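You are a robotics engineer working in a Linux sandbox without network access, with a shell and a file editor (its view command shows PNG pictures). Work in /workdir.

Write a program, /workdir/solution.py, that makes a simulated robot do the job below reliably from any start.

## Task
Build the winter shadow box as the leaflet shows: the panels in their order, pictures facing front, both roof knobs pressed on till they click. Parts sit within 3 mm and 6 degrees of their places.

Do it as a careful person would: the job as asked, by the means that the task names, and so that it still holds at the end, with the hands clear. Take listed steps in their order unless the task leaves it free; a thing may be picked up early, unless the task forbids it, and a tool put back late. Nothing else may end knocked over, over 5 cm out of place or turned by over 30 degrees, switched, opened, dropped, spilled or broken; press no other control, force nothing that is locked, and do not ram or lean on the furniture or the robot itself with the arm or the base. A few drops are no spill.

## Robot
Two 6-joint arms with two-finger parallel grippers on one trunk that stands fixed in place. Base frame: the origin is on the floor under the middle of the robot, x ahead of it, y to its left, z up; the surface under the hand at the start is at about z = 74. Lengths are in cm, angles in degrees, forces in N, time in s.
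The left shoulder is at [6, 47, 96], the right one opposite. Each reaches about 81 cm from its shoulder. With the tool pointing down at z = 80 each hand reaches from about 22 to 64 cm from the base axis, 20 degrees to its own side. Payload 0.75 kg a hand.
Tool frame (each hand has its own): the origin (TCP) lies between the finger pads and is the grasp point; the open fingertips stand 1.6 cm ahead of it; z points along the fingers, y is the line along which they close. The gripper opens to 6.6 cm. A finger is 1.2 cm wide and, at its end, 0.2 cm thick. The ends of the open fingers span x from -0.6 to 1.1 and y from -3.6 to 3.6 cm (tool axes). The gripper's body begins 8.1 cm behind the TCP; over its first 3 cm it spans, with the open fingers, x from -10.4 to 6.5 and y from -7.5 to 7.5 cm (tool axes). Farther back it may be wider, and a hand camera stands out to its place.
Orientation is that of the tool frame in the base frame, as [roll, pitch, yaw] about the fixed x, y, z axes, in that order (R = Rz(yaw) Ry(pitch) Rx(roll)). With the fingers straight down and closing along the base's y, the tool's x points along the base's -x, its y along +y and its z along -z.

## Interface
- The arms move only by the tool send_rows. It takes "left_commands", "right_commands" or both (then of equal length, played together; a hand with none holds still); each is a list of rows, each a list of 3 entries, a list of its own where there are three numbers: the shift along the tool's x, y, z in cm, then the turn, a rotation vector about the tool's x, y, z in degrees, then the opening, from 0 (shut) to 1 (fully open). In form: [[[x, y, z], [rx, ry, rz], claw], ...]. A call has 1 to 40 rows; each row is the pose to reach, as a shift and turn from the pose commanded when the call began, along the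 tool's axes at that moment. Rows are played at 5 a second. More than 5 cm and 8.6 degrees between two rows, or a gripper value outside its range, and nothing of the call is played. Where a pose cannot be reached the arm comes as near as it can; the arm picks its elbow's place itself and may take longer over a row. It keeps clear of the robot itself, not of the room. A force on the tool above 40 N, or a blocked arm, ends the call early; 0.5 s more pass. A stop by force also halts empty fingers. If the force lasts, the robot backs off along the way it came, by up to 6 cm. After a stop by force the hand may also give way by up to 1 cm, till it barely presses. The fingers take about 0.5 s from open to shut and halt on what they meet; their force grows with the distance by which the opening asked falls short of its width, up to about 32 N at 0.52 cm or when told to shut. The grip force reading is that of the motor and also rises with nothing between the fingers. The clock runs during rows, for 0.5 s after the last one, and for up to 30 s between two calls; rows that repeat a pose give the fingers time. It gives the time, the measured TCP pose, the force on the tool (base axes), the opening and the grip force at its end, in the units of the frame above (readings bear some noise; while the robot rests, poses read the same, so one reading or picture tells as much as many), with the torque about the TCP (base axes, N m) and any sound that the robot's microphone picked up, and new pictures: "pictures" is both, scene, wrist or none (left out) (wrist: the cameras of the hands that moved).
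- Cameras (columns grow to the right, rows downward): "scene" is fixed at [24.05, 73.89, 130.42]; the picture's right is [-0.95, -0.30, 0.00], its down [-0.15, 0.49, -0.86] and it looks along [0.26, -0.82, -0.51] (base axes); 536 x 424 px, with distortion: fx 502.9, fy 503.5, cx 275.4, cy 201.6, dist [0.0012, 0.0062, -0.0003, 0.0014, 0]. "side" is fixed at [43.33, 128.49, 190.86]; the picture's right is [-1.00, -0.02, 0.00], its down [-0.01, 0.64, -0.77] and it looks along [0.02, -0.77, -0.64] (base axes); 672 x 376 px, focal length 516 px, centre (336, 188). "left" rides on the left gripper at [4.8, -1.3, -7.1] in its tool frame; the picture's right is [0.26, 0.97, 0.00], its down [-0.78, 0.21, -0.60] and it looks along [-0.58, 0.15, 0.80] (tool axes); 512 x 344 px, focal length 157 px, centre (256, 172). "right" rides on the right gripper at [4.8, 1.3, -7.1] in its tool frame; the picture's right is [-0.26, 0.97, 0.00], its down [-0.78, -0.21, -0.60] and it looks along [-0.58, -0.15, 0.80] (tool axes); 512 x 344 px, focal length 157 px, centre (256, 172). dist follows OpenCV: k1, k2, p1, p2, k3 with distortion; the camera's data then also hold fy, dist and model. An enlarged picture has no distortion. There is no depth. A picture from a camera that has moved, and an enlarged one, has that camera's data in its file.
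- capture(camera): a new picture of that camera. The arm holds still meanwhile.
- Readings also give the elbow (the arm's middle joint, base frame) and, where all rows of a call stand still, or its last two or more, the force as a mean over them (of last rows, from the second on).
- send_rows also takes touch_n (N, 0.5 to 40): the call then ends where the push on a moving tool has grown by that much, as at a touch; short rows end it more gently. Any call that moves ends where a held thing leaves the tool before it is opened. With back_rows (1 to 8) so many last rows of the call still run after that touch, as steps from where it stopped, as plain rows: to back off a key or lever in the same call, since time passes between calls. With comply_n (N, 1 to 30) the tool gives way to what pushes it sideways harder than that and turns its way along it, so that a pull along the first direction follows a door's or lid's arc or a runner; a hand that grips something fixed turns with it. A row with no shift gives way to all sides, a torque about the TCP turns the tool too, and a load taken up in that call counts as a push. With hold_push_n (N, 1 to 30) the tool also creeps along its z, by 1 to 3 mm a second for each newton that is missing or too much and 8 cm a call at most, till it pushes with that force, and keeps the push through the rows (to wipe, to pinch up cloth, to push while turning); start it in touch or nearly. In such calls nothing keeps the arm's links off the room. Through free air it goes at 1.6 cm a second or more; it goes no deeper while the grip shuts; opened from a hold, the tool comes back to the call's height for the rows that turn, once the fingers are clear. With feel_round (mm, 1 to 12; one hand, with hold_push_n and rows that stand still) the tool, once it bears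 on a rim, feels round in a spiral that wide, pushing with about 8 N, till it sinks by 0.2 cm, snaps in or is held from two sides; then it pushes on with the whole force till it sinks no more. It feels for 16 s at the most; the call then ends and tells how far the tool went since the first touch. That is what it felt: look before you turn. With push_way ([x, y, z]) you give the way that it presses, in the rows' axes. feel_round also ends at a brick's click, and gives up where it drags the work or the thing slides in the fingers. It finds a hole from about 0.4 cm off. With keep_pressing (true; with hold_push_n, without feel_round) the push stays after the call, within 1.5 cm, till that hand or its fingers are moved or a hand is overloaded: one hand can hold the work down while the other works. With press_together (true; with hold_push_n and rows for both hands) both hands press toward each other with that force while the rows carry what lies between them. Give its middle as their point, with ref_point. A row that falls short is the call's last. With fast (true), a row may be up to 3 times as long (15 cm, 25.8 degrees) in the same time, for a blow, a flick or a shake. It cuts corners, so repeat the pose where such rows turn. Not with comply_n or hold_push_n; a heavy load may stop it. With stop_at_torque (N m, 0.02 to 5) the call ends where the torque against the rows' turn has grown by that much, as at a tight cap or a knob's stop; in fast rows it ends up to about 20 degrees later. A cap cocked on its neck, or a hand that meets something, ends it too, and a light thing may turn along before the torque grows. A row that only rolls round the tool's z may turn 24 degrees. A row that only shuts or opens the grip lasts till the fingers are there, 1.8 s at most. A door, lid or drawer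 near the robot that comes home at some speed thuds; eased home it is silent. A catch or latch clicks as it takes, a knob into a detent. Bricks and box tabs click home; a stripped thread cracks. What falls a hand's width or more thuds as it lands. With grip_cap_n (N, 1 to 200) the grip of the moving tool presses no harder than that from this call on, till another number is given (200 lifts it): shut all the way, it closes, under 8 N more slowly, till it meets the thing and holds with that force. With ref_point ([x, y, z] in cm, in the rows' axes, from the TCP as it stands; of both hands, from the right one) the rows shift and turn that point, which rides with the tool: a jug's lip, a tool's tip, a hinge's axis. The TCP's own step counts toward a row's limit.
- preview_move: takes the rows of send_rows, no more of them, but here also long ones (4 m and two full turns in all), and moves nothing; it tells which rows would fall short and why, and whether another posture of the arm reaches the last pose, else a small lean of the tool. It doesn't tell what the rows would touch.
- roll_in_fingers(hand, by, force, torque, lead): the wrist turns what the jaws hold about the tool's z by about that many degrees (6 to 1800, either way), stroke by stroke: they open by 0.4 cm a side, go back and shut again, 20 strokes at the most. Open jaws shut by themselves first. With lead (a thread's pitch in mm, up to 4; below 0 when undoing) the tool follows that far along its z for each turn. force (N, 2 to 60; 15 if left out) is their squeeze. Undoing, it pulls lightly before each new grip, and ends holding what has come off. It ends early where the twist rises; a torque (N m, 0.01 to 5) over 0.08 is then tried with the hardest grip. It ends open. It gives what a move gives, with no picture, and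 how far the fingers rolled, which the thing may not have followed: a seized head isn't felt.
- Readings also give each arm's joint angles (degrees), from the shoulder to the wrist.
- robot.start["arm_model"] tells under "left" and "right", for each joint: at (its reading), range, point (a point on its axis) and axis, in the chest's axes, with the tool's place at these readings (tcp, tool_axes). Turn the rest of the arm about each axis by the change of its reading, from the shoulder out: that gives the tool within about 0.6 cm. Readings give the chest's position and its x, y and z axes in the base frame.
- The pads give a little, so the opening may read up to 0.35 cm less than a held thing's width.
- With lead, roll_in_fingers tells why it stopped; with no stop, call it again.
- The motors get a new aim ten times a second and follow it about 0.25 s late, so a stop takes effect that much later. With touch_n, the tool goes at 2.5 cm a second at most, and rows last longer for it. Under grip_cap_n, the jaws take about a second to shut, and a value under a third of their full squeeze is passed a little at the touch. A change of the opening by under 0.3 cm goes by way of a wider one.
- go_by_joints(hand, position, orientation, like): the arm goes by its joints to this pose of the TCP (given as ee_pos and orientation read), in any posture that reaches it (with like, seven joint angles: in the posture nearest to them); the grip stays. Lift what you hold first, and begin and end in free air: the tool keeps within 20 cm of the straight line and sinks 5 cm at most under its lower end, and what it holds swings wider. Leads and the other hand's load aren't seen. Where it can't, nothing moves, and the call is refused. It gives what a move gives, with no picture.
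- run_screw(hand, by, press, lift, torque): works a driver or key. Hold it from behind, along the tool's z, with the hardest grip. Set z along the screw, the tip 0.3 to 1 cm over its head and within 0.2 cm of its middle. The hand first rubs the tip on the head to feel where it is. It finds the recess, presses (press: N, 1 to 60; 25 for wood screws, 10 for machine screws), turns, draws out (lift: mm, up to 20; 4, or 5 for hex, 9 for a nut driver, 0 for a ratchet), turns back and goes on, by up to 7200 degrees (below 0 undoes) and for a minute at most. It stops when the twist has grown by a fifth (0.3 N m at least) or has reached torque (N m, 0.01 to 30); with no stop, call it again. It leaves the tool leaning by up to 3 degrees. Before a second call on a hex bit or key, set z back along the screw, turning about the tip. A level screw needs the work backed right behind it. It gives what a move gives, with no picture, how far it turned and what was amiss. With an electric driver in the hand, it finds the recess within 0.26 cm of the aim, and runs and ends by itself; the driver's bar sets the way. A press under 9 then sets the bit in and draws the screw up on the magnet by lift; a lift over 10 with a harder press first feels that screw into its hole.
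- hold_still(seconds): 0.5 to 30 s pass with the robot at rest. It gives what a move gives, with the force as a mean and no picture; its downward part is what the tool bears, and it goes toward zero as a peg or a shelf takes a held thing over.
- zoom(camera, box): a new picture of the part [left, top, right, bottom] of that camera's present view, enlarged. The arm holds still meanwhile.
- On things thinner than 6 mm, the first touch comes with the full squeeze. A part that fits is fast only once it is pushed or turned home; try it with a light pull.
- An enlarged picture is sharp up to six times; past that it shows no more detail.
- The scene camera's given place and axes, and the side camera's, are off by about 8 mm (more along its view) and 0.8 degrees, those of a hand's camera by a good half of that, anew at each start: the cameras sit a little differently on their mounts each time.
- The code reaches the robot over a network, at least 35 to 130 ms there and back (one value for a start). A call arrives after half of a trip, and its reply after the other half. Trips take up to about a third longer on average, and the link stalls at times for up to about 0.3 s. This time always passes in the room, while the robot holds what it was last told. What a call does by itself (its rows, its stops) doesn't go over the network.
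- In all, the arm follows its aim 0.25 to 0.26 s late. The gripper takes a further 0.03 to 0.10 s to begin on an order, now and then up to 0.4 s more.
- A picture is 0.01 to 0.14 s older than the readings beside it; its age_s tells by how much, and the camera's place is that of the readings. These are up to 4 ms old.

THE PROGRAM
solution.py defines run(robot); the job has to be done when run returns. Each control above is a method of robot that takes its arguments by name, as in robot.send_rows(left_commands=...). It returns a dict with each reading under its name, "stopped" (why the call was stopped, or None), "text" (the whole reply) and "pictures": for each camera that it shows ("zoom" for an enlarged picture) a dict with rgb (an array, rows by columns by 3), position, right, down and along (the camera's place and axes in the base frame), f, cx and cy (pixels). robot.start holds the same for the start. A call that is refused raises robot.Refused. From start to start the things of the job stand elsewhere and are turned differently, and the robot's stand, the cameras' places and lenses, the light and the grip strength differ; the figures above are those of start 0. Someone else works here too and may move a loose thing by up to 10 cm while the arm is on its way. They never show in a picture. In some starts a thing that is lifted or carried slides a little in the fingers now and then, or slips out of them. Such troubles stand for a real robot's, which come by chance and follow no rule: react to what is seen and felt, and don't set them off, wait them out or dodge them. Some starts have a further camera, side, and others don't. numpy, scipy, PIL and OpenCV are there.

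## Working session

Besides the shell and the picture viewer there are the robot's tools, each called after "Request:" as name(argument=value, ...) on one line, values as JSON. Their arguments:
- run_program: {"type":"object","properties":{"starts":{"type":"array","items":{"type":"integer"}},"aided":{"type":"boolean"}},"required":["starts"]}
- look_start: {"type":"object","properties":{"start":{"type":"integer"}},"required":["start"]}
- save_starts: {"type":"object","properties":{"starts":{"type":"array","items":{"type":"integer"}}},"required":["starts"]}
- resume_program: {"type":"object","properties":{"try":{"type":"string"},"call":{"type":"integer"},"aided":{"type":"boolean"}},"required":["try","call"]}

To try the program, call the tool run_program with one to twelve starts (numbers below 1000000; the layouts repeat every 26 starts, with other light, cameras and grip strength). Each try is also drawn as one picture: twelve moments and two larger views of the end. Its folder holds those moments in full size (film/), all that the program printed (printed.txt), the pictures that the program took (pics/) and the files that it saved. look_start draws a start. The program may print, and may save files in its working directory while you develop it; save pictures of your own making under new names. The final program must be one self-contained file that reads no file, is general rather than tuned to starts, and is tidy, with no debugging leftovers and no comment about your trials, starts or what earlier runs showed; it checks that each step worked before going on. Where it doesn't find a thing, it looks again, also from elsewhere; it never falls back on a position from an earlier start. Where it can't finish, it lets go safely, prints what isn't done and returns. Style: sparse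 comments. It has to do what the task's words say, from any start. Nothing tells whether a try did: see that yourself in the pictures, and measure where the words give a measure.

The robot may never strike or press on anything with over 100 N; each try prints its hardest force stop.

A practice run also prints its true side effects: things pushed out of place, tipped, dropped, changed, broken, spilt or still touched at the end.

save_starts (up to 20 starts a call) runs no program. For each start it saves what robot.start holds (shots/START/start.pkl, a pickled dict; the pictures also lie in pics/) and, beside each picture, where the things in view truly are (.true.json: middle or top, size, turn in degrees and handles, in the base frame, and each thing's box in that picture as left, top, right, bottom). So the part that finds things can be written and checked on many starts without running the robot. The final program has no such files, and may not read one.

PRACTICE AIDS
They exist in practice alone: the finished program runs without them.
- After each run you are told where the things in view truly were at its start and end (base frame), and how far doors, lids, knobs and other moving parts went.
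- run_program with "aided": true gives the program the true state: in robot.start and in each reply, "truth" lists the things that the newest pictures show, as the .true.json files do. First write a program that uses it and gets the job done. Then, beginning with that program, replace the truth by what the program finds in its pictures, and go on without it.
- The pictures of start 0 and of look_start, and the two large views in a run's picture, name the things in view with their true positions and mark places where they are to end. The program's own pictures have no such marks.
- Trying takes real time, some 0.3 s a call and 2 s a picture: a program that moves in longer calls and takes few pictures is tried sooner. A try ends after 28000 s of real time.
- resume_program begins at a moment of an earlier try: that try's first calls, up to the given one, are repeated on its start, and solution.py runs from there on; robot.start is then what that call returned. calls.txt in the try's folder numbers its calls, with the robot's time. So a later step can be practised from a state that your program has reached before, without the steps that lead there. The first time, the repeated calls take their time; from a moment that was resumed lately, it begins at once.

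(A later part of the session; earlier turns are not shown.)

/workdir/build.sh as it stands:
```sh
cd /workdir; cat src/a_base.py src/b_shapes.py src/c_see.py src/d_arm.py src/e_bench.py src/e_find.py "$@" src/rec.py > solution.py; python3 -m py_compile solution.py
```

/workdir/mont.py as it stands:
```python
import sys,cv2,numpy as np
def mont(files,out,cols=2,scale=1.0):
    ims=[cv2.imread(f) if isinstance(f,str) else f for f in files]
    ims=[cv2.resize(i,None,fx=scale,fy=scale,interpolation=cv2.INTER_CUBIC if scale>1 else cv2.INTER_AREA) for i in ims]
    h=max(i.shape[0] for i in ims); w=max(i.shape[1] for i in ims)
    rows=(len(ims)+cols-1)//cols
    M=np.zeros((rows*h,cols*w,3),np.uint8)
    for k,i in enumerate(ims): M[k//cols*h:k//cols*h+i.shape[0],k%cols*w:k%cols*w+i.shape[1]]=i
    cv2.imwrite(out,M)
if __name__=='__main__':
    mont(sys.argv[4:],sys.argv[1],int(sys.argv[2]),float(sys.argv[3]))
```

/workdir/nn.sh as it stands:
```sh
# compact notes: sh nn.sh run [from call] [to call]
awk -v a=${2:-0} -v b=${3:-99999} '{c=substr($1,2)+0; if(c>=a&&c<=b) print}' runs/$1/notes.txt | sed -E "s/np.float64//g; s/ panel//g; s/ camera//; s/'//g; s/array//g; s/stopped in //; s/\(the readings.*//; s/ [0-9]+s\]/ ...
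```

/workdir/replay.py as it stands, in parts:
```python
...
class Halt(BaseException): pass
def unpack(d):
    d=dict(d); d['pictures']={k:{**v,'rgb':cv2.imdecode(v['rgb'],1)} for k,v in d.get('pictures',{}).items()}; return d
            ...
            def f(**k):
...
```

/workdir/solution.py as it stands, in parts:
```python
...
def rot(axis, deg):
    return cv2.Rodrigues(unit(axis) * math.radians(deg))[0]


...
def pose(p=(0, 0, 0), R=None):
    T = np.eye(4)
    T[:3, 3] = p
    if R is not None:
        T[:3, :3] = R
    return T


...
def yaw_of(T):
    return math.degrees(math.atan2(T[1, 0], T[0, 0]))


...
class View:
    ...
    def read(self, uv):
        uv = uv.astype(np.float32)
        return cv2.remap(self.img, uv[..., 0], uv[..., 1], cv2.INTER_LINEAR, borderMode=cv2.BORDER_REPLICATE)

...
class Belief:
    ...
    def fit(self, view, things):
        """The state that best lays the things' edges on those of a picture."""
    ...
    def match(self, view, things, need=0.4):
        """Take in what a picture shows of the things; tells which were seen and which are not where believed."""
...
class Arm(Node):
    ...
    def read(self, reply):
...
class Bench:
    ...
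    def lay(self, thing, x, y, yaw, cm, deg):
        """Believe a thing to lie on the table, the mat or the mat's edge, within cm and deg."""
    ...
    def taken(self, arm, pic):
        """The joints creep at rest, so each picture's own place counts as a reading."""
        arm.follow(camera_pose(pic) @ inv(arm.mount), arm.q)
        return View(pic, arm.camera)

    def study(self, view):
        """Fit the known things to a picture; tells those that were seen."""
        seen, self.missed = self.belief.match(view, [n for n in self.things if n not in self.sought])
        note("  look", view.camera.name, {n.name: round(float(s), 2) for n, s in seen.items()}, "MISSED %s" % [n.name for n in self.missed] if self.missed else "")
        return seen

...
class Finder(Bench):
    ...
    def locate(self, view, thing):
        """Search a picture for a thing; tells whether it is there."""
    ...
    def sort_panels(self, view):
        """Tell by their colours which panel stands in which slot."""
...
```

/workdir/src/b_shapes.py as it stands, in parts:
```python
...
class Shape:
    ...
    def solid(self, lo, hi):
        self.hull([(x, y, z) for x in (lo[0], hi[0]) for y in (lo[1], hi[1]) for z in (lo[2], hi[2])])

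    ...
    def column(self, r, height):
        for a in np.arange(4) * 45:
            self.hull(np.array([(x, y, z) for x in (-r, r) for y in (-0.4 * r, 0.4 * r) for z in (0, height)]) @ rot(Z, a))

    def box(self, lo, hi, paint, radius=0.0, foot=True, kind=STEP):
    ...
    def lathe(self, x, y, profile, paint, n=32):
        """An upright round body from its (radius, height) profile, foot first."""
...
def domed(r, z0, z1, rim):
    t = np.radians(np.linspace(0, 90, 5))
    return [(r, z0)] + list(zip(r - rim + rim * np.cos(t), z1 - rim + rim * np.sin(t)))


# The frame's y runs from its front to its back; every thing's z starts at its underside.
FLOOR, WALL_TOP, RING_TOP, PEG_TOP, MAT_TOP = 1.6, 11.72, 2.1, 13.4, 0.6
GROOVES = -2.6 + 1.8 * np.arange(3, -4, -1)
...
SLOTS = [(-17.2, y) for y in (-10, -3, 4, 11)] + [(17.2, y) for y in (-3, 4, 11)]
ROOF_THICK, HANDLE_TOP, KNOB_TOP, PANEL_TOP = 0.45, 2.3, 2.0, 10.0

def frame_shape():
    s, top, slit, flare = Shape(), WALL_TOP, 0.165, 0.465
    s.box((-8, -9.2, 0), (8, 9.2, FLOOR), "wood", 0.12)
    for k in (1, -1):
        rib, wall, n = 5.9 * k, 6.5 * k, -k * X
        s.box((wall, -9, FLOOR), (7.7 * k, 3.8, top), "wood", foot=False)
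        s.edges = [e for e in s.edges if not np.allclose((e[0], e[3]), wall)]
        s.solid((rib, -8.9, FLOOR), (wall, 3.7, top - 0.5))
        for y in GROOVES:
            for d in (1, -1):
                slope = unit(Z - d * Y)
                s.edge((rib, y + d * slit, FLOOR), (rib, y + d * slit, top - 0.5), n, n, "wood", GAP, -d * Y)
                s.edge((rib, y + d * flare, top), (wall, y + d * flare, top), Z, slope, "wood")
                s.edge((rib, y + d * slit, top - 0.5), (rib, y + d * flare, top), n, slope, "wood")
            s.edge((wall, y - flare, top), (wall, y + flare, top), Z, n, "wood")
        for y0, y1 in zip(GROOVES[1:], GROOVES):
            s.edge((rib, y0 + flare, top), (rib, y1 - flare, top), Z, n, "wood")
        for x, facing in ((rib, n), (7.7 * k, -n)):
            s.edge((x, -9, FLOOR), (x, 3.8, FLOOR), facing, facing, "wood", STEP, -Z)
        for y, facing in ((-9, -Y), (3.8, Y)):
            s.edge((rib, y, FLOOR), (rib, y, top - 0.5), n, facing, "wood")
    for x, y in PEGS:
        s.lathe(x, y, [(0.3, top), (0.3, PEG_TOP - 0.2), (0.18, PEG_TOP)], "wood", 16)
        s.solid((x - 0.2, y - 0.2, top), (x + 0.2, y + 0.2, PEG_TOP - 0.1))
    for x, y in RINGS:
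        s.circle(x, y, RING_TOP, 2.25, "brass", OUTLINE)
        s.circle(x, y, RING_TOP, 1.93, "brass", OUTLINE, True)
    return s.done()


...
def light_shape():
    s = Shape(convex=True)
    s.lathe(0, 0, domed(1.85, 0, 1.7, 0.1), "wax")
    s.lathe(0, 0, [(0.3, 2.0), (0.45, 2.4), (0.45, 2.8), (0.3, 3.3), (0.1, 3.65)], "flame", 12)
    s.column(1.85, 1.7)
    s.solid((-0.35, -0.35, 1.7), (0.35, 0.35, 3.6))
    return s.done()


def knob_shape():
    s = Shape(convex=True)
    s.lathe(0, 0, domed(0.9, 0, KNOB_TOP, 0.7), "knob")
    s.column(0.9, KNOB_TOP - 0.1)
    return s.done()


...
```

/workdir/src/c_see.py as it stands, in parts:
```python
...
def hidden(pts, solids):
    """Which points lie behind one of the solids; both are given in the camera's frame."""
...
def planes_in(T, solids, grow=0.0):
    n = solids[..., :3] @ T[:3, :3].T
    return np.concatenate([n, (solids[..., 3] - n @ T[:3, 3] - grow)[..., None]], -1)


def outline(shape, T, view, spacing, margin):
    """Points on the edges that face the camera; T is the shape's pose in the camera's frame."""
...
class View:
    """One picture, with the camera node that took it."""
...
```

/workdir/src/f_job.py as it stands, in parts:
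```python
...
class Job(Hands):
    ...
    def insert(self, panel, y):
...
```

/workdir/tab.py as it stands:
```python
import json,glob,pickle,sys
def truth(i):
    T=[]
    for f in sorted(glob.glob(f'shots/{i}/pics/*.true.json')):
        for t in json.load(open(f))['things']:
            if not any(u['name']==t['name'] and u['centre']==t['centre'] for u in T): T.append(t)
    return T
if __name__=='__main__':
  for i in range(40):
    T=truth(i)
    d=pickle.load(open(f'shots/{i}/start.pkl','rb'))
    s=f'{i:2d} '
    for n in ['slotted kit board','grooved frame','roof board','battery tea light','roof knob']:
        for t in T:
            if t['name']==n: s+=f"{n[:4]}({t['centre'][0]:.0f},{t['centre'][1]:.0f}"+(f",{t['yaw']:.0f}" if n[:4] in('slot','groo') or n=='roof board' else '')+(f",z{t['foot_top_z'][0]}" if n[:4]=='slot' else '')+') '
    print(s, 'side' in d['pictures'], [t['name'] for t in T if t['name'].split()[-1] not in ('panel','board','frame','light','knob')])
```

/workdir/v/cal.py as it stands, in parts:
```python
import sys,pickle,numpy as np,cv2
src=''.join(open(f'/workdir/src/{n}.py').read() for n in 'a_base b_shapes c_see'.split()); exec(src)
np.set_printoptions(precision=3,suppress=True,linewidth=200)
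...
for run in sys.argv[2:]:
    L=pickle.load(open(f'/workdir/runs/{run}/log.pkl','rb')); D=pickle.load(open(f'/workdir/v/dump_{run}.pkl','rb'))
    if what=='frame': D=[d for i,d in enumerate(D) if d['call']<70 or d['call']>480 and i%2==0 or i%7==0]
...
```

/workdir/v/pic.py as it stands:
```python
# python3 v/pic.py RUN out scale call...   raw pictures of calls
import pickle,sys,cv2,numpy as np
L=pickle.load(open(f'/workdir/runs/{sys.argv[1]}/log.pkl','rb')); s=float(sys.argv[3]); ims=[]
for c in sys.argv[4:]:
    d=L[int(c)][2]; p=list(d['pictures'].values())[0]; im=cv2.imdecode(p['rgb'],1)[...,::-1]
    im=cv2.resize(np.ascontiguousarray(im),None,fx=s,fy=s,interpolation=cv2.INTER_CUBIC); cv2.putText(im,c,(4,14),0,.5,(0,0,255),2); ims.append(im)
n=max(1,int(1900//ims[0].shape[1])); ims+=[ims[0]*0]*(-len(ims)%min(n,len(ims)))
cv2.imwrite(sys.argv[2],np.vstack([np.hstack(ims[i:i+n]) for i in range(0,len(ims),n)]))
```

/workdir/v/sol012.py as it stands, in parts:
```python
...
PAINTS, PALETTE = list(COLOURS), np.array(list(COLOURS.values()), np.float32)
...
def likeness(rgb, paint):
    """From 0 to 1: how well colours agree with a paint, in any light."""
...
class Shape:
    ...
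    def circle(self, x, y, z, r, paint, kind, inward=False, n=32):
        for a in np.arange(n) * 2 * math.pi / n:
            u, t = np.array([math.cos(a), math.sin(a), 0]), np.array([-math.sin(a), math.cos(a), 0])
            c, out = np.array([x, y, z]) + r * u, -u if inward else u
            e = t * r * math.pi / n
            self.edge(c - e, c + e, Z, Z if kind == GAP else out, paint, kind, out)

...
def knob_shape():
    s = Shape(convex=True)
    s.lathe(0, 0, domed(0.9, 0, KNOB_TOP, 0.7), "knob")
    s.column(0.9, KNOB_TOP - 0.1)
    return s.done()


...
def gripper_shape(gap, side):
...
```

View /workdir/v/m.png

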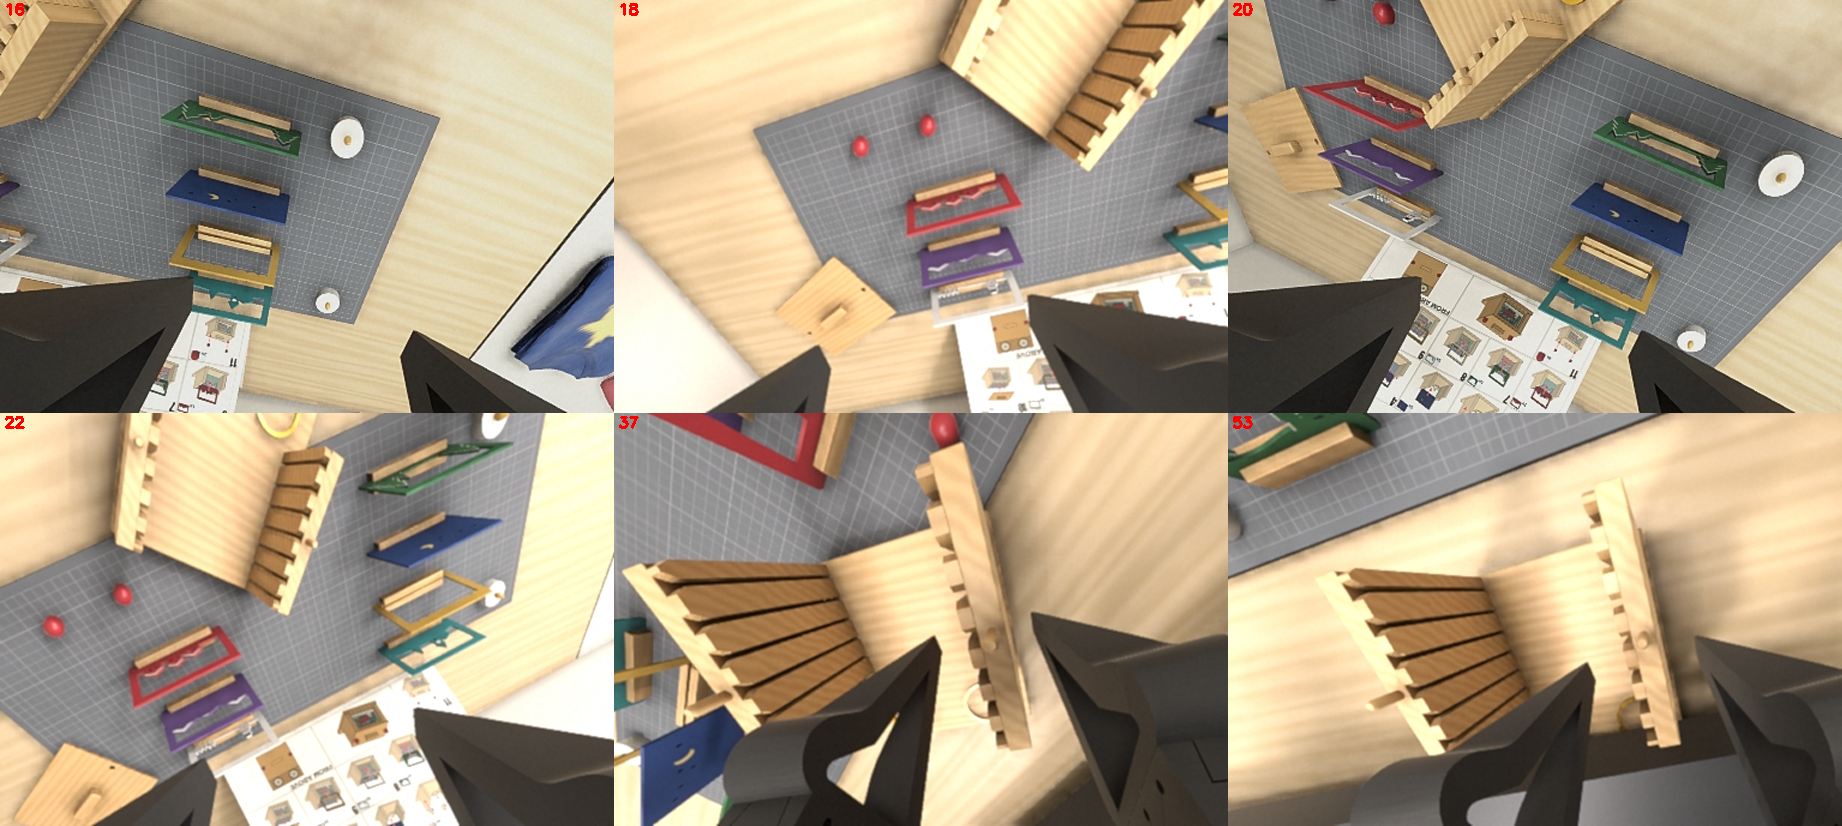

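```bash
cd /workdir && python3 - <<'E'
import re
p='src/b_shapes.py'; s=open(p).read()
s=s.replace("FLOOR, WALL_TOP, RING_TOP, PEG_TOP, MAT_TOP = 1.6, 11.72, 2.1, 13.4, 0.6","FLOOR, WALL_TOP, RING_TOP, PEG_TOP, MAT_TOP = 1.8, 11.9, 2.28, 13.52, 0.6")
s=s.replace('s.box((-8, -9.2, 0), (8, 9.2, FLOOR), "wood", 0.12)','s.box((-8, -9.2, 0.18), (8, 9.2, FLOOR), "wood", 0.19)')
s=s.replace("RING_TOP, 2.25,","RING_TOP, 2.26,").replace("RING_TOP, 1.93,","RING_TOP, 1.91,")
s=s.replace('s.lathe(0, 0, domed(1.85, 0, 1.7, 0.1), "wax")','s.lathe(0, 0, [(1.85, 0), (1.85, 1.66)], "wax")')
s=s.replace("[(0.3, 2.0), (0.45, 2.4), (0.45, 2.8), (0.3, 3.3), (0.1, 3.65)]","[(0.36, 1.96), (0.43, 2.36), (0.39, 2.76), (0.23, 3.26), (0.08, 3.56)]")
s=s.replace("s.column(1.85, 1.7)\n    s.solid((-0.35, -0.35, 1.7), (0.35, 0.35, 3.6))","s.column(1.85, 1.66)\n    s.solid((-0.3, -0.3, 1.66), (0.3, 0.3, 3.6))")
s=s.replace("domed(0.9, 0, KNOB_TOP, 0.7)","domed(0.9, 0, KNOB_TOP, 0.6)").replace("0.45, 2.3, 2.0, 10.0","0.45, 2.29, 1.95, 10.0")
open(p,'w').write(s)
E
sh build.sh src/f_job.py; cat > v/flip.py <<'E'
import sys,pickle,os,time,numpy as np
sys.path.insert(0,'/workdir')
from replay import unpack
from tab import truth
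run=sys.argv[1]; L=pickle.load(open(f'runs/{run}/log.pkl','rb')); T=truth(int(run.split('start')[1])%26)
src=open('solution.py').read(); D='/tmp/tf'+run; os.makedirs(D,exist_ok=True); os.chdir(D); G={}; exec(src,G); globals().update({k:v for k,v in G.items() if k[0]!='_' and k not in('run',)})
class R: start=unpack(L[0][2])
b=G['Finder'](R); b.belief.quiet=1; views=[]; last=None
for i,(n,k,d) in enumerate(L[1:],1):
    d=unpack(d)
    if n=='send_rows':
        last=d
        if not views:
            for a in b.arms: a.read(d)
    elif k['box'][0]!=116 or k['box'][1]!=0:
        a=b.left if k['camera']=='left' else b.right; b.belief.match(b.taken(a,d['pictures']['zoom']),[a],.7)
    else: views.append((i,last,k,d))
t=[t for t in T if 'frame' in t['name']][0]; out=[]
for c,j in enumerate([0,3,10,12,2,5,1,4,6,8,7,9,11,13]):
    i,last,k,d=views[j]
    for a in b.arms: a.read(last)
    a=b.left if k['camera']=='left' else b.right; v=b.taken(a,d['pictures']['zoom'])
    if b.board in b.sought: b.locate(v,b.board)
    b.study(v)
    if b.panels[0] in b.sought: b.sort_panels(v)
    r=[]
    for F in (np.eye(4),pose((0,-5.2,0),rot(Z,180))):
        W=pose(t['centre'],rot(Z,t['yaw']))@F; b.lay(b.frame,*W[:2,3],yaw_of(W),1.4,4); f=b.belief.fit(v,[b.frame])
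        r.append((f['merit'],f['share'][0],(f['fit']-.3)[f['S']['paint']==1].sum()) if f else (0,0,0))
    b.frame.known=False
    if max(r[0][0],r[1][0])>80: out.append('%.0f/%.2f d%.0f r%.0f,%.0f'%(r[0][0],r[0][1],r[0][0]-r[1][0],r[0][2],r[1][2]))
print(run,' | '.join(out))
E
ls -d runs/013* | sed 's/runs\///' | OMP_NUM_THREADS=1 xargs -P2 -I{} python3 v/flip.py {}
```

```text
013_start11 142/0.84 d36 r1,-7 | 183/0.88 d33 r-0,-9 | 295/0.87 d39 r0,-8 | 276/0.73 d50 r0,-13 | 114/0.83 d17 r1,0 | 237/0.89 d13 r-1,0 | 81/0.86 d10 r0,-0 | 126/0.86 d32 r0,-9
013_start10 128/0.80 d44 r2,-9 | 276/0.92 d47 r0,-11 | 264/0.87 d8 r2,0 | 307/0.75 d28 r-1,-7 | 143/0.88 d11 r0,-8 | 193/0.88 d4 r-1,0 | 191/0.86 d44 r1,-11 | 157/0.70 d35 r1,-10
013_start15 186/0.85 d31 r3,0 | 156/0.88 d36 r3,0 | 197/0.85 d42 r2,-10 | 128/0.89 d29 r1,-7 | 292/0.85 d25 r-0,0 | 270/0.86 d60 r-1,-15
013_start23 157/0.88 d31 r0,-9 | 163/0.86 d39 r0,-14 | 111/0.84 d36 r2,-7 | 239/0.82 d37 r2,-6 | 298/0.89 d34 r0,-8 | 258/0.78 d49 r2,-10
013_start24 108/0.78 d27 r2,-4 | 125/0.94 d7 r0,0 | 121/0.81 d24 r1,0 | 245/0.81 d50 r4,-11 | 217/0.89 d39 r3,-5 | 192/0.90 d64 r2,-12
013_start42 243/0.89 d65 r-0,-7 | 95/0.94 d43 r0,-6 | 305/0.92 d107 r-0,-9 | 147/0.85 d32 r1,0 | 123/0.93 d40 r0,-9 | 213/0.89 d90 r2,-5 | 306/0.85 d137 r3,-4 | 254/0.90 d99 r4,-2
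013_start5 210/0.89 d40 r4,-4 | 162/0.93 d24 r0,-5 | 319/0.89 d29 r2,-7 | 95/0.91 d29 r3,-2 | 207/0.91 d15 r0,-7 | 179/0.91 d23 r0,-7 | 109/0.80 d19 r-5,0 | 267/0.90 d53 r4,-4 | 196/0.87 d37 r1,-3
013_start8 145/0.79 d92 r0,-12 | 136/0.89 d55 r0,-16 | 206/0.78 d104 r-3,-9 | 236/0.93 d186 r2,-10 | 263/0.80 d119 r-4,-11
```

```bash
cd /workdir && W=210 sh nn.sh 014_start15 758 858 | grep -v "cand\|^[0-9 ]* fit" | sed 's/board [.0-9]* //; s/sky.*roof/roof/'
```

```text
 758 look right {frame .72 roof .86 tea light .83} 
 758 placed roof -.06 -.07 .05 -.06 .26 -.12 | 29.1 -.7 87.1 91 T 29.0 -.3 87.0 91.0 0 | 31.6 -.6 80.8 -89 T 31.5 -.2 80.7 -89.0 0 
 758 CHECKPOINT
 758 choose knob right 2.2 .04 -0. 2.39 -.28 0. -.96 0 16. -33. 65. 6. 71. -164. 
 762 look right {knob .86} 
 764 look right {knob .88} 
 766 reach knob 0. .01 .04 
 767 gap 1.69 -4.86 -1.73 4.35 33.5
 768 rise 2.7 -.54 -.2 1.68 1.4 .5 -7. 1.69
 769 rise 2.7 -.49 .03 2.34 .8 1.1 -8.1 1.69
 770 watch 35 25 25
 772 look left {frame .85 roof .93 tea light .62 knob .85} MISSED sky tea light 
 773 look right {roof .88 knob .41} 
 773 sink -.07 .89 3.61 | 29.7 6.5 90.9 -119 T 29.5 7.0 91.0 16.0 1 | 31.6 -.6 80.8 -89 T 31.5 -.2 80.7 -89.0 0 
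 775 align 0 -.07 .89 2.08 -> .03 .12 .07 
 776 look left {frame .85 roof .92 tea light .62 knob .65} MISSED sky tea light 
 777 look right {roof .91} MISSED knob 
 777 sink .2 .17 1.48 | 29. 6.2 88.8 -119 T 29.0 6.8 88.9 16.0 5 | 31.5 -.6 80.8 -89 T 31.5 -.2 80.7 -89.0 0 
 781 align 1 .2 .17 -.05 -> -.01 .06 .03 
 782 sunk -.11 .13 .93 3.5 8.9 11. 
 783 look left {frame .86 roof .9 tea light .65 knob .63} MISSED sky tea light 
 784 look right {roof .93} MISSED knob 
 784 sink .05 .17 .99 | 29. 6.4 88.3 -120 T 29.0 7.1 88.4 16.0 6 | 31.6 -.6 80.8 -89 T 31.5 -.2 80.7 -89.0 0 
 795 align 4 .05 .17 -.54 -> -.1 -.14 .13 
 796 sunk -0. .02 1.02 5. 12.1 3.8 
 797 look left {frame .87 roof .91 tea light .65 knob .67} MISSED sky tea light 
 798 look right {roof .92} MISSED knob 
 798 sink -.05 .26 1.04 | 29.1 6.5 88.3 -120 T 29.1 7.1 88.5 16.0 4 | 31.5 -.7 80.8 -89 T 31.5 -.2 80.7 -89.0 0 
 803 align 1 -.05 .26 -.49 -> .03 -.03 .02 
 804 sunk -0. -.03 .93 3.7 14.6 5.7 
 805 look left {frame .86 roof .91 tea light .63 knob .67} MISSED sky tea light 
 806 look right {roof .91} MISSED knob 
 806 sink .14 -.02 .9 | 28.8 6.3 88.2 -119 T 28.9 7.0 88.3 16.0 3 | 31.5 -.7 80.8 -89 T 31.5 -.2 80.7 -89.0 0 
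 807 press 28.92 6.55 89.52 .1 1.4 2.4 
 808 press 28.91 6.54 89.26 1.6 6.2 6.2 
 809 press 28.9 6.56 88.98 -1.1 .8 6.7 
 810 press 28.92 6.77 88.84 .1 2.9 10.9 
 811 SOUND heard snap
 811 press 28.9 7.01 88.8 -2.6 -1.5 12.2 snap
 815 look left {frame .9 roof .92 tea light .59 knob .79} MISSED sky tea light 
 816 look right {roof .88 knob .52} 
 816 placed knob -.03 .02 .05 .19 .16 -0. | 28.9 6.6 87.3 -120 T 28.8 7.1 87.4 17.0 0 | 31.5 -.5 80.8 -90 T 31.4 .0 80.7 -90.0 0 
 816 CHECKPOINT
 816 choose knob right .0 -.42 0. 2.2 0. 0. -1. 0 23. -39. 77. 2. 50. -155. 
 819 look right {knob .79} 
 821 look right {knob .8} 
 826 reach knob -.14 .02 -.17 
 827 gap 1.67 9.04 3.75 -.71 33.1
 828 rise 2.6 -.36 -.16 1.77 -2.2 -1.2 -8. 1.67
 829 rise 2.6 -.27 -.17 2.53 -2.2 -.8 -8.2 1.67
 830 watch 35 25 25
 832 look left {frame .9 roof .9 knob .92} 
 833 look right {frame .85 roof .85} MISSED knob 
 833 sink .14 .64 4.07 | 29.4 -7.7 91.4 -120 T 29.7 -7.0 91.5 133.0 1 | 31.4 -.5 80.8 -90 T 31.4 .0 80.7 -90.0 0 
 835 align 0 .14 .64 2.54 -> -.13 .14 -.03 
 836 look left {frame .91 roof .91 knob .85} 
 837 look right {frame .88 roof .81} MISSED knob 
 837 sink -.05 .14 1.46 | 28.9 -7.5 88.8 -120 T 29.3 -6.8 89.0 133.0 1 | 31.4 -.5 80.8 -90 T 31.4 .0 80.7 -90.0 0 
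 839 align 0 -.05 .14 -.07 -> .03 -.02 -.03 
 840 sunk -.07 .06 .93 3.1 4.6 12.9 
 841 look left {frame .9 roof .9 knob .61} 
 842 look right {frame .9 roof .84} MISSED knob 
 842 sink -.06 .12 .86 | 28.8 -7.5 88.2 -120 T 29.2 -6.7 88.4 133.0 2 | 31.4 -.5 80.8 -90 T 31.4 .0 80.7 -90.0 0 
 843 press 29.46 -6.58 89.36 1.5 3.9 15. 
 844 press 29.63 -6.39 89.11 3.3 6.5 16.6 
 845 press 29.76 -6.28 88.53 7.2 12.6 17.3 
 846 press 29.78 -6.13 88.48 6.9 13.4 23.2 
 847 press 29.77 -6.14 88.2 3.8 5.8 23.3 
 851 look left {frame .92 roof .89} MISSED knob 
 852 look right {frame .89 roof .91} MISSED knob 
 853 look left {frame .92 roof .91 knob .66} 
 854 look right {frame .89 roof .9} MISSED knob 
 854 placed knob -.28 -.68 -.71 1.22 -.48 .04 | 28.3 -7. 86.6 -120 T 29.5 -4.9 87.3 156.0 90 | 31.4 -.5 80.8 -90 T 31.4 .0 80.7 -90.0 0 
 854 choose knob right .0 -.42 0. 4.2 0. 0. -1. 0 62. -54. 75. -1. 67. 5. 
 857 look right {frame .93 roof .73} MISSED knob 
 858 look right {frame .94 roof .86} MISSED knob 
 858 TROUBLE the knob is not where it was
```

```bash
cd /workdir && cd runs/014_start15 && python3 ../../mont.py ../../v/m.png 4 0.92 o0776.jpg o0777.jpg o0783.jpg o0784.jpg o0805.jpg o0806.jpg o0836.jpg o0837.jpg o0841.jpg o0842.jpg o0851.jpg o0852.jpg
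```

```text
(no output)
```

View /workdir/v/m.png

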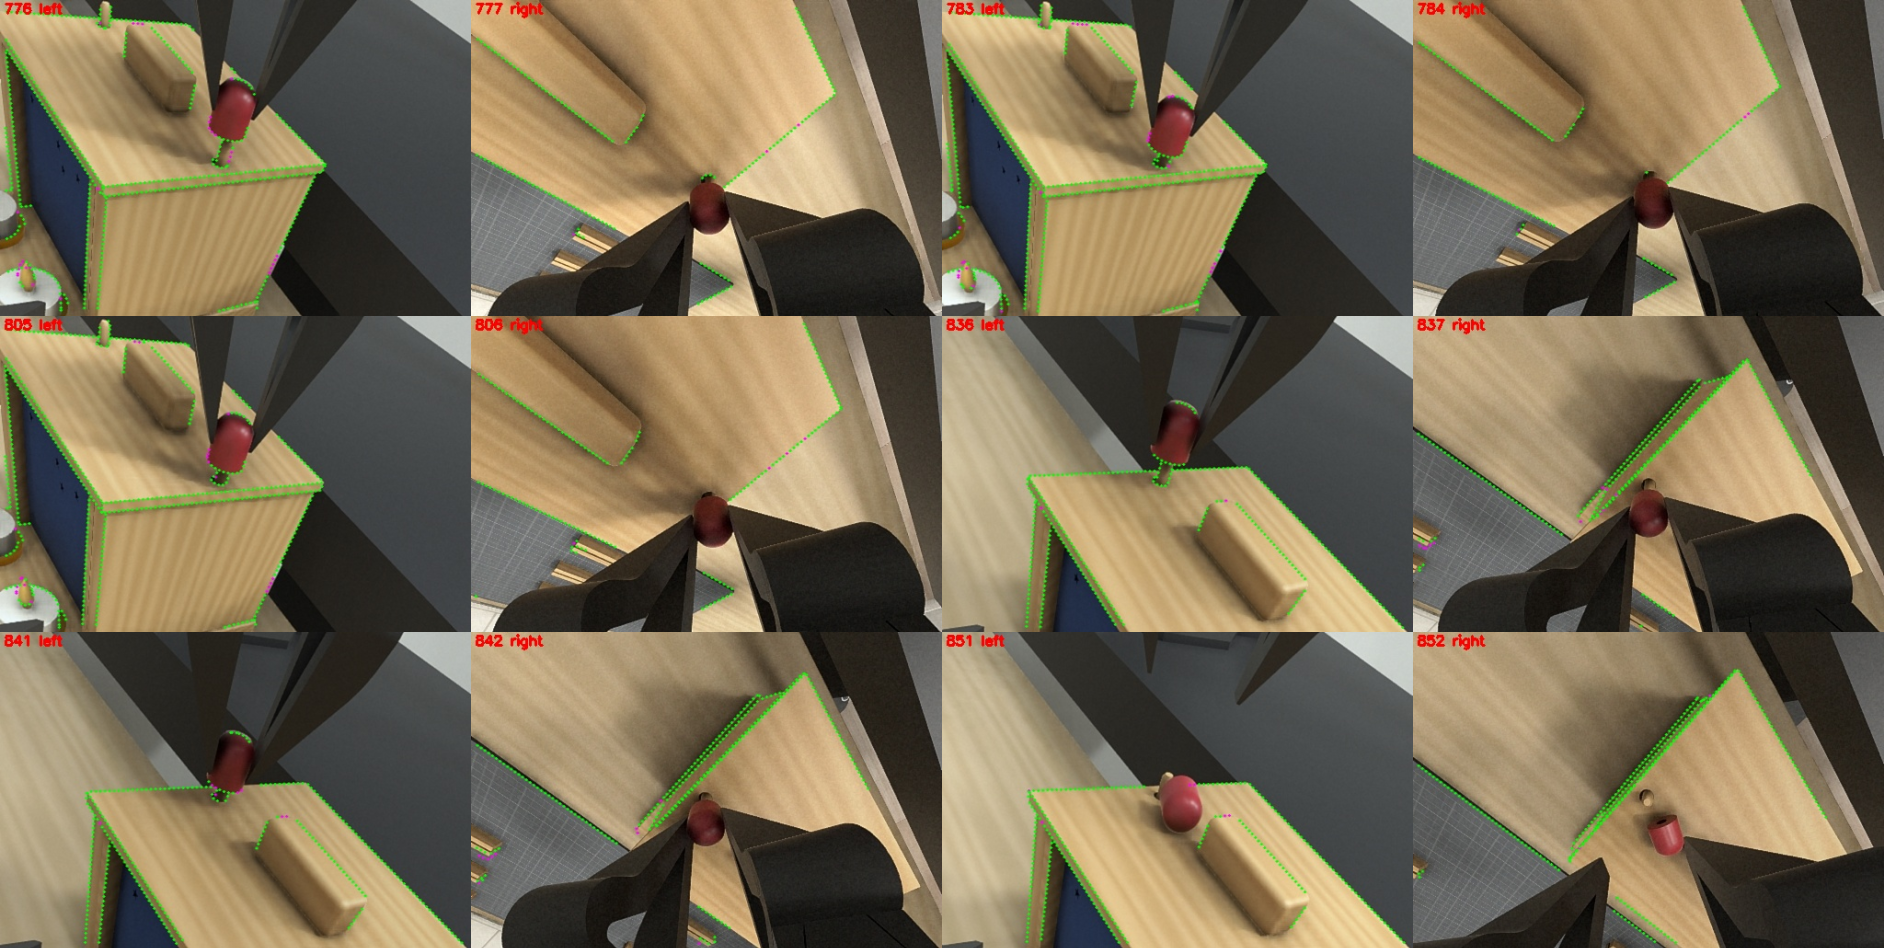

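```bash
cd /workdir && ls runs | tr '\n' ' '; for r in $(ls -d runs/012* runs/011* | sed 's/runs\///'); do echo == $r; W=170 sh nn.sh $r | sed -n '/choose knob/,$p' | grep -v " look\|rise\|reach\|choose\|gap\|watch" | head -34; done
```

```text
002_start1 004_start0 005_start13 005_start19 005_start24 005_start8 006_start0 006_start19 007_start19 008_start2 009_start2 010_start2 010_start3 010_start4 011_start11 011_start16 011_start21 011_start22 011_start3 011_start5 011_start52 011_start8 012_start13 012_start2 012_start3 012_start4 013_start10 013_start11 013_start15 013_start23 013_start24 013_start42 013_start5 013_start8 014_start11 014_start15 014_start16 014_start21 014_start3 014_start5 014_start52 014_start8 == 011_start11
== 011_start16
== 011_start21
== 011_start22
 395 take knob off .04 -.05 .04 -.1 -.17 .13 
 397 lift None -1.7 -.2 -9.6 1.7
 408 align 0 6 .5 -.69 2.39 -> .22 -.08 -.31 
 413 align 1 3 .31 -.37 -.32 -> -.04 .03 .04 
 414 sunk -.43 .28 1.06 1.4 3.9 12.4 
 416 seen -.4 .2 1.05 est 27.39 7.15 88.24 .6 true 44.0 -21.1 75.6 89.0 0 28.1 7.1 88.4 83.0 4 est 29.88 -.31 80.72 -89.3 true 30.4 -.4 80.7 -90.0 0 
 417 STOP row 5 right hand : it sank and bears again or is held from two sides; the commanded pose is now the measured one
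 417 press left_mean force: -2.61 .58 2.03 right_mean force: 1.21 4.99 12.04 "right joints allow a turn about the tools z of: 10.0 -330.0 " the right tool went since the 
 417 felt -1.09 .31 -.02 
 418 press left_mean force: -1.63 .13 .12 right_mean force: 1.81 5.92 8.54 "right joints allow a turn about the tools z of: 10.0 -330.0 " stops so far: 2 the hardest at 4
 418 pressed 10 -2.04 .62 -1.18 1.81 5.92 8.54 
 419 press left_mean force: -1.19 .13 .11 right_mean force: 1.66 6.89 19.33 "right joints allow a turn about the tools z of: 10.0 -330.0 " stops so far: 2 the hardest at 
 419 pressed 18 -2.45 .78 -1.59 1.66 6.89 19.33 
 420 press left_mean force: -.98 .19 .08 right_mean force: .23 4.02 28.25 "right joints allow a turn about the tools z of: 10.0 -330.0 " stops so far: 2 the hardest at 40
 420 pressed 26 -3.06 1.06 -1.98 .23 4.02 28.25 
 421 SOUND heard thud
 424 TROUBLE the knob is not to be seen
 432 TROUBLE the knob is not where it was
 438 TROUBLE the knob is not where it was
 438 CHECKPOINT
 446 take knob off .09 .03 -.05 .31 -.38 .09 
 448 lift None -2.4 -1.8 -8.1 1.7
 459 align 0 6 -.96 -.64 2.97 -> .05 .03 .16 
 465 align 1 4 .28 -.24 .06 -> -.06 -.06 -.03 
 466 sunk -.15 .03 1.21 -2.4 -1.9 26.3 
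 468 seen -.64 .49 1.8 est 27.83 -6.88 88.99 -119.0 true 27.7 -7.0 88.7 -28.0 5 25.4 8.4 75.0 -74.0 0 est 29.87 -.32 80.72 -89.2 true 29.7 -3.2 80.7 -85.0 0 
 469 STOP row 5 right hand : it sank and bears again or is held from two sides; the commanded pose is now the measured one
 469 press left_mean force: -3.15 1.79 1.96 right_mean force: -2.17 -2.17 13.72 "right joints allow a turn about the tools z of: 170.0 -170.0 " the right tool went since 
 469 felt -.02 .11 1.02 
 470 press left_mean force: .66 -.63 -.14 right_mean force: .62 -.84 13.84 "right joints allow a turn about the tools z of: 170.0 -170.0 " stops so far: 2 the hardest at 
 470 pressed 10 -.06 .17 .99 .62 -.84 13.84 
 471 press left_mean force: .34 -.42 -.06 right_mean force: .01 -2.43 22.11 "right joints allow a turn about the tools z of: 170.0 -170.0 " stops so far: 2 the hardest at
 471 pressed 18 -.09 .19 .94 .01 -2.43 22.11 
 472 press left_mean force: .32 -.28 .1 right_mean force: -.43 -3.95 30.28 "right joints allow a turn about the tools z of: 170.0 -170.0 " stops so far: 2 the hardest at 
== 011_start3
== 011_start5
== 011_start52
 398 TROUBLE the knob is not where it was
 404 TROUBLE the knob is not where it was
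 411 TROUBLE the knob is not where it was
 411 CHECKPOINT
 417 take knob off -.01 .03 -.04 -.15 -.09 .05 
 419 lift None -.4 .3 -8.1 1.72
 424 align 0 1 -.41 .3 3.52 -> .05 0. -.14 
 430 align 1 4 .07 -.01 -.1 -> -.01 .05 .02 
 431 sunk -.47 .26 1.04 1.2 2.9 18.3 
 433 seen -.3 .09 1.64 est 27.29 -5.7 88.83 -118.4 true 27.3 -5.7 88.4 -31.0 9 53.8 -29.2 75.6 90.0 0 est 29.53 1.15 80.7 -88.1 true 29.8 1.0 80.7 -88.0 0 
 434 STOP row 5 right hand : it sank and bears again or is held from two sides; the commanded pose is now the measured one
 434 press left_mean force: -3.9 2.09 2.18 right_mean force: 1.49 2.65 12.25 "right joints allow a turn about the tools z of: 170.0 -170.0 " the right tool went since the
 434 felt -.48 .24 .74 
 435 press left_mean force: -6.44 3.02 .41 right_mean force: 2.06 5.54 11.51 "right joints allow a turn about the tools z of: 170.0 -170.0 " 
 435 pressed 10 -1.05 .52 .44 2.06 5.54 11.51 
 436 press left_mean force: -3.27 1.62 .34 right_mean force: 1.3 4.93 21.3 "right joints allow a turn about the tools z of: 170.0 -170.0 " 
 436 pressed 18 -1.07 .55 .43 1.3 4.93 21.3 
 437 press left_mean force: -.37 .14 .29 right_mean force: .72 4.21 29.69 "right joints allow a turn about the tools z of: 170.0 -170.0 " 
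 437 pressed 26 -1.09 .58 .41 .72 4.21 29.69 
 441 TROUBLE the knob is not to be seen
 449 CHECKPOINT
== 011_start8
 376 take knob off .06 -.08 .1 .06 -.12 .06 
 378 lift None -2.5 -.5 -6.8 1.72
 389 align 0 6 -.32 .35 2.71 -> .03 -.02 -.17 
 397 align 1 6 .09 -.2 -.22 -> .05 -.03 .05 
 398 SOUND heard snap
 398 sunk -.15 .03 .14 4. 8.7 11.7 
 400 TROUBLE the knob is not to be seen
 407 TROUBLE the knob is not to be seen
 410 SOUND heard pop
 414 TROUBLE the knob is not to be seen
== 012_start13
== 012_start2
== 012_start3
== 012_start4
```

```bash
cd /workdir && cat > v/a.py <<'E'
import sys,pickle,numpy as np,cv2
src=''.join(open(f'/workdir/src/{n}.py').read() for n in 'a_base b_shapes c_see'.split()); exec(src)
np.set_printoptions(precision=2,suppress=True,linewidth=200)
run='014_start15'; L=pickle.load(open(f'/workdir/runs/{run}/log.pkl','rb')); D={d['call']:d for d in pickle.load(open(f'/workdir/v/dump_{run}.pkl','rb'))}
ims=[]
for c in (773,777,833,837,841,842):
    d=D[c]; pic=dict(L[c][2]['pictures']['zoom']); pic['rgb']=cv2.imdecode(pic['rgb'],1); v=View(pic,None)
    T=[T for n,T,s,p in d['nodes'] if n=='knob' and p=='right'][0]; S=outline(knob_shape(),T,v,3,-5)
    blocks=np.concatenate([planes_in(U,gripper_shape(round(max(g,0),2),s).solids,.2) for s,g,U in d['arms']]); blocks=blocks[blocks[...,3].max(1)>1.2]
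    h=hidden(S['pts'],blocks); m=S['uv'].mean(0).astype(int); k=5; x0,y0=m-60
    im=cv2.resize((255*(v.rgb[y0:y0+120,x0:x0+120,::-1]/255.)**.7).astype(np.uint8),None,fx=k,fy=k,interpolation=cv2.INTER_CUBIC)
    for u,hh in zip(S['uv'],h): cv2.circle(im,tuple(np.round((u-(x0,y0)+.5)*k).astype(int).tolist()),2,(255,0,0) if hh else (0,255,0),-1)
    ims.append(im); C=v.read((S['uv']-4*S['normal'])[None])[0][~h]; print(c,v.f,C[::4].round().tolist(),likeness(C,PAINTS.index('knob'))[::4])
cv2.imwrite('v/m.png',np.vstack([np.hstack(ims[:3]),np.hstack(ims[3:])]))
E
python3 v/a.py
```

```text
773 270.9 [[101.0, 37.0, 29.0], [95.0, 39.0, 25.0], [107.0, 52.0, 34.0], [85.0, 49.0, 45.0], [92.0, 42.0, 40.0], [77.0, 34.0, 33.0], [112.0, 42.0, 35.0], [100.0, 37.0, 29.0]] [0.41 0.05 0.06 0.94 0.99 1.   0.53 0.38]
777 241.8 [[92.0, 47.0, 35.0], [79.0, 37.0, 24.0], [88.0, 43.0, 29.0], [65.0, 36.0, 33.0], [71.0, 36.0, 34.0], [59.0, 24.0, 21.0], [111.0, 45.0, 34.0], [93.0, 41.0, 30.0]] [0.21 0.06 0.09 0.94 0.97 0.69 0.23 0.19]
833 255.7 [[170.0, 134.0, 91.0], [181.0, 147.0, 101.0], [183.0, 145.0, 100.0], [141.0, 97.0, 69.0], [79.0, 23.0, 24.0], [117.0, 59.0, 59.0], [115.0, 69.0, 68.0], [191.0, 157.0, 113.0], [177.0, 141.0, 96.0]] [0.03 0.02 0.03 0.07 1.   1.   0.98 0.03 0.02]
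837 228.8 [[80.0, 64.0, 42.0], [70.0, 54.0, 34.0], [108.0, 73.0, 51.0], [60.0, 20.0, 18.0], [86.0, 33.0, 33.0], [102.0, 60.0, 61.0], [168.0, 136.0, 103.0], [140.0, 113.0, 82.0], [90.0, 71.0, 44.0]] [0.02 0.02 0.06 0.97 1.   1.   0.04 0.03 0.02]
841 484.3 [[78.0, 34.0, 36.0], [59.0, 30.0, 30.0], [79.0, 32.0, 25.0], [87.0, 33.0, 28.0], [102.0, 40.0, 34.0], [89.0, 37.0, 39.0], [85.0, 38.0, 40.0]] [1.   1.   0.34 0.55 0.69 1.   1.  ]
842 221.5 [[56.0, 41.0, 21.0], [65.0, 49.0, 29.0], [107.0, 68.0, 53.0], [71.0, 26.0, 24.0], [82.0, 30.0, 29.0], [93.0, 47.0, 46.0], [137.0, 107.0, 74.0], [132.0, 104.0, 72.0], [48.0, 32.0, 12.0]] [0.01 0.02 0.19 0.99 0.99 1.   0.03 0.03 0.  ]
```

View /workdir/v/m.png

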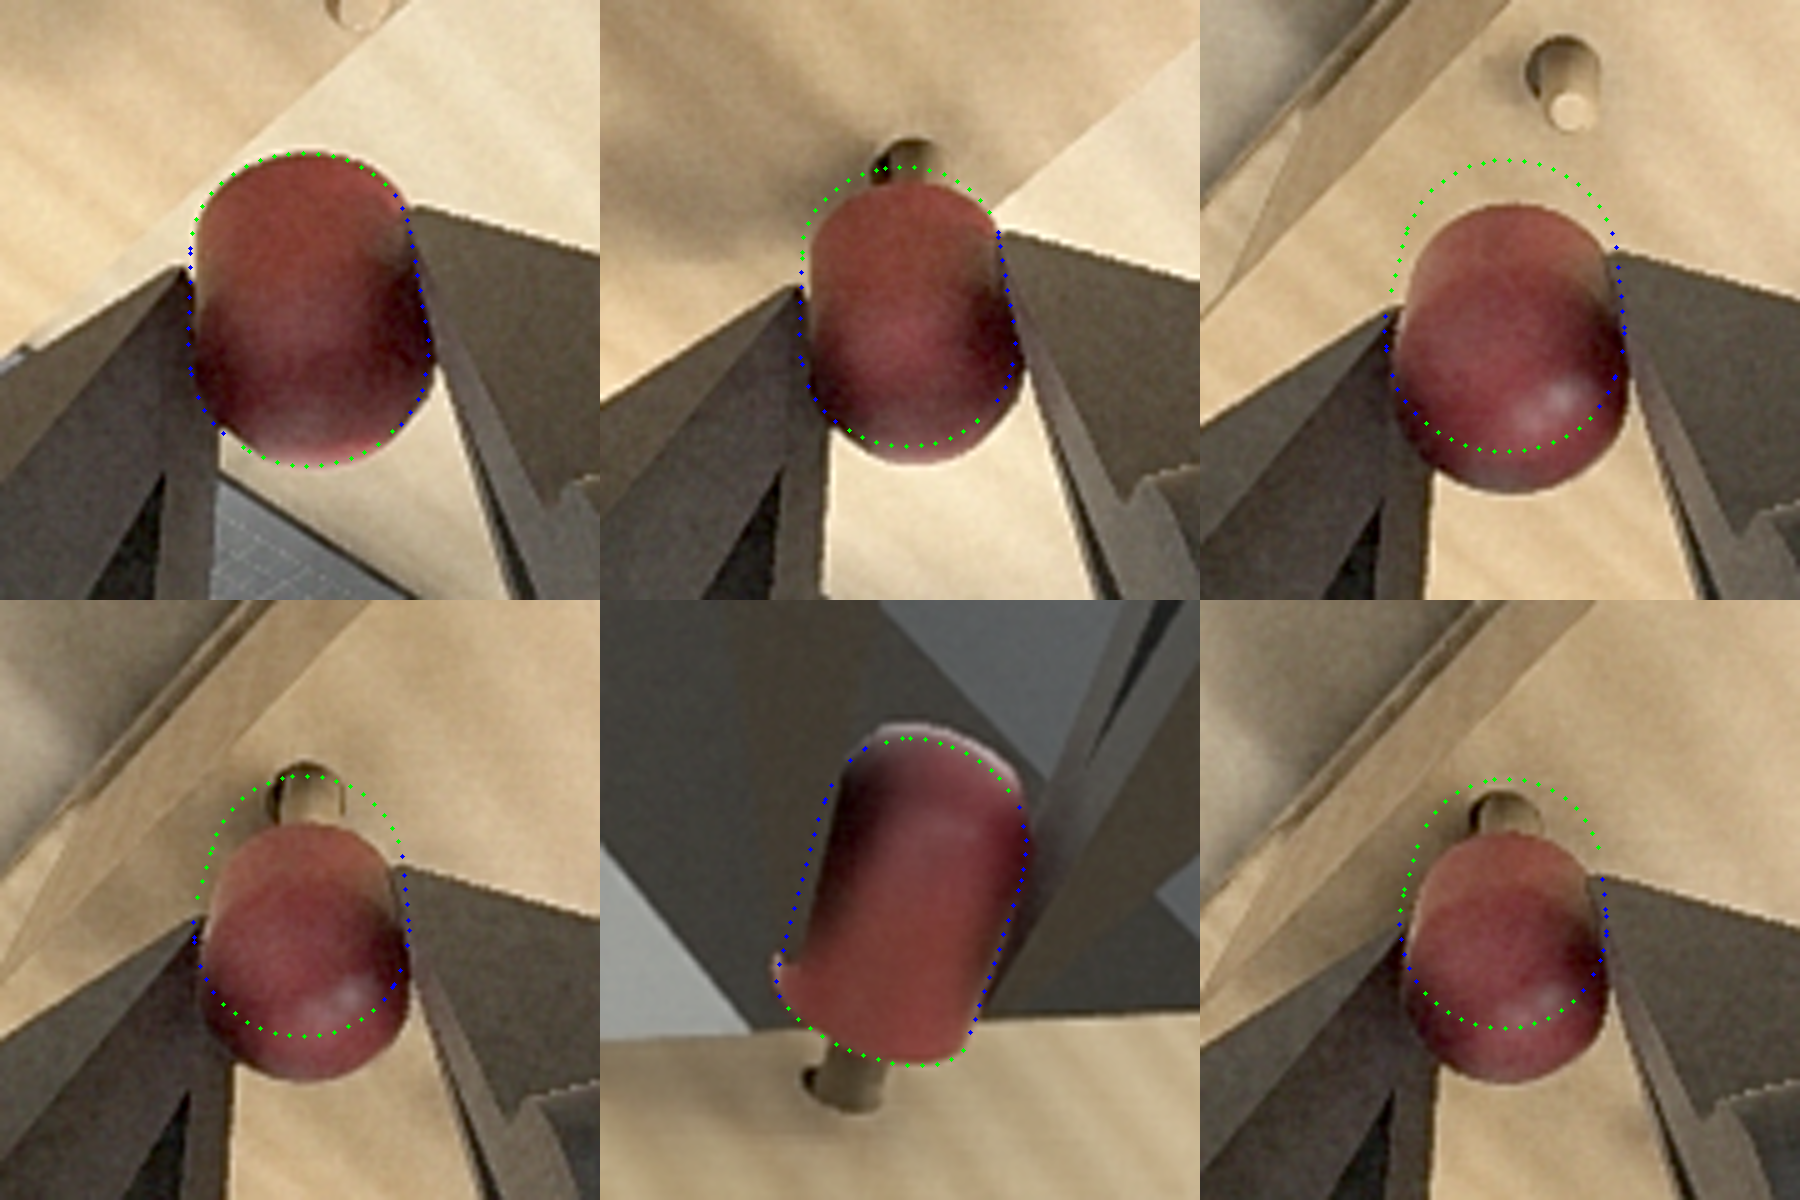

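```bash
cd /workdir && cat > v/crop.py <<'E'
# python3 v/crop.py RUN out half scale call:x:y ...
import pickle,sys,cv2,numpy as np
L=pickle.load(open(f'/workdir/runs/{sys.argv[1]}/log.pkl','rb')); h=int(sys.argv[3]); s=float(sys.argv[4]); ims=[]
for a in sys.argv[5:]:
    c,x,y=map(int,a.split(':')); p=list(L[c][2]['pictures'].values())[0]; im=np.pad(cv2.imdecode(p['rgb'],1)[...,::-1],((h,h),(h,h),(0,0)))[y:y+2*h,x:x+2*h]
    ims.append(cv2.resize((255*(im/255.)**.7).astype(np.uint8),None,fx=s,fy=s,interpolation=cv2.INTER_CUBIC)); print(c,p['f'])
cv2.imwrite(sys.argv[2],np.hstack(ims))
E
python3 v/pic.py 014_start15 v/m2.png 0.9 852 854 857 858; python3 v/crop.py 014_start15 v/m.png 45 6 852:268:208 854:262:195 851:190:175
```

```text
852 264.9
854 261.1
851 483.8
```

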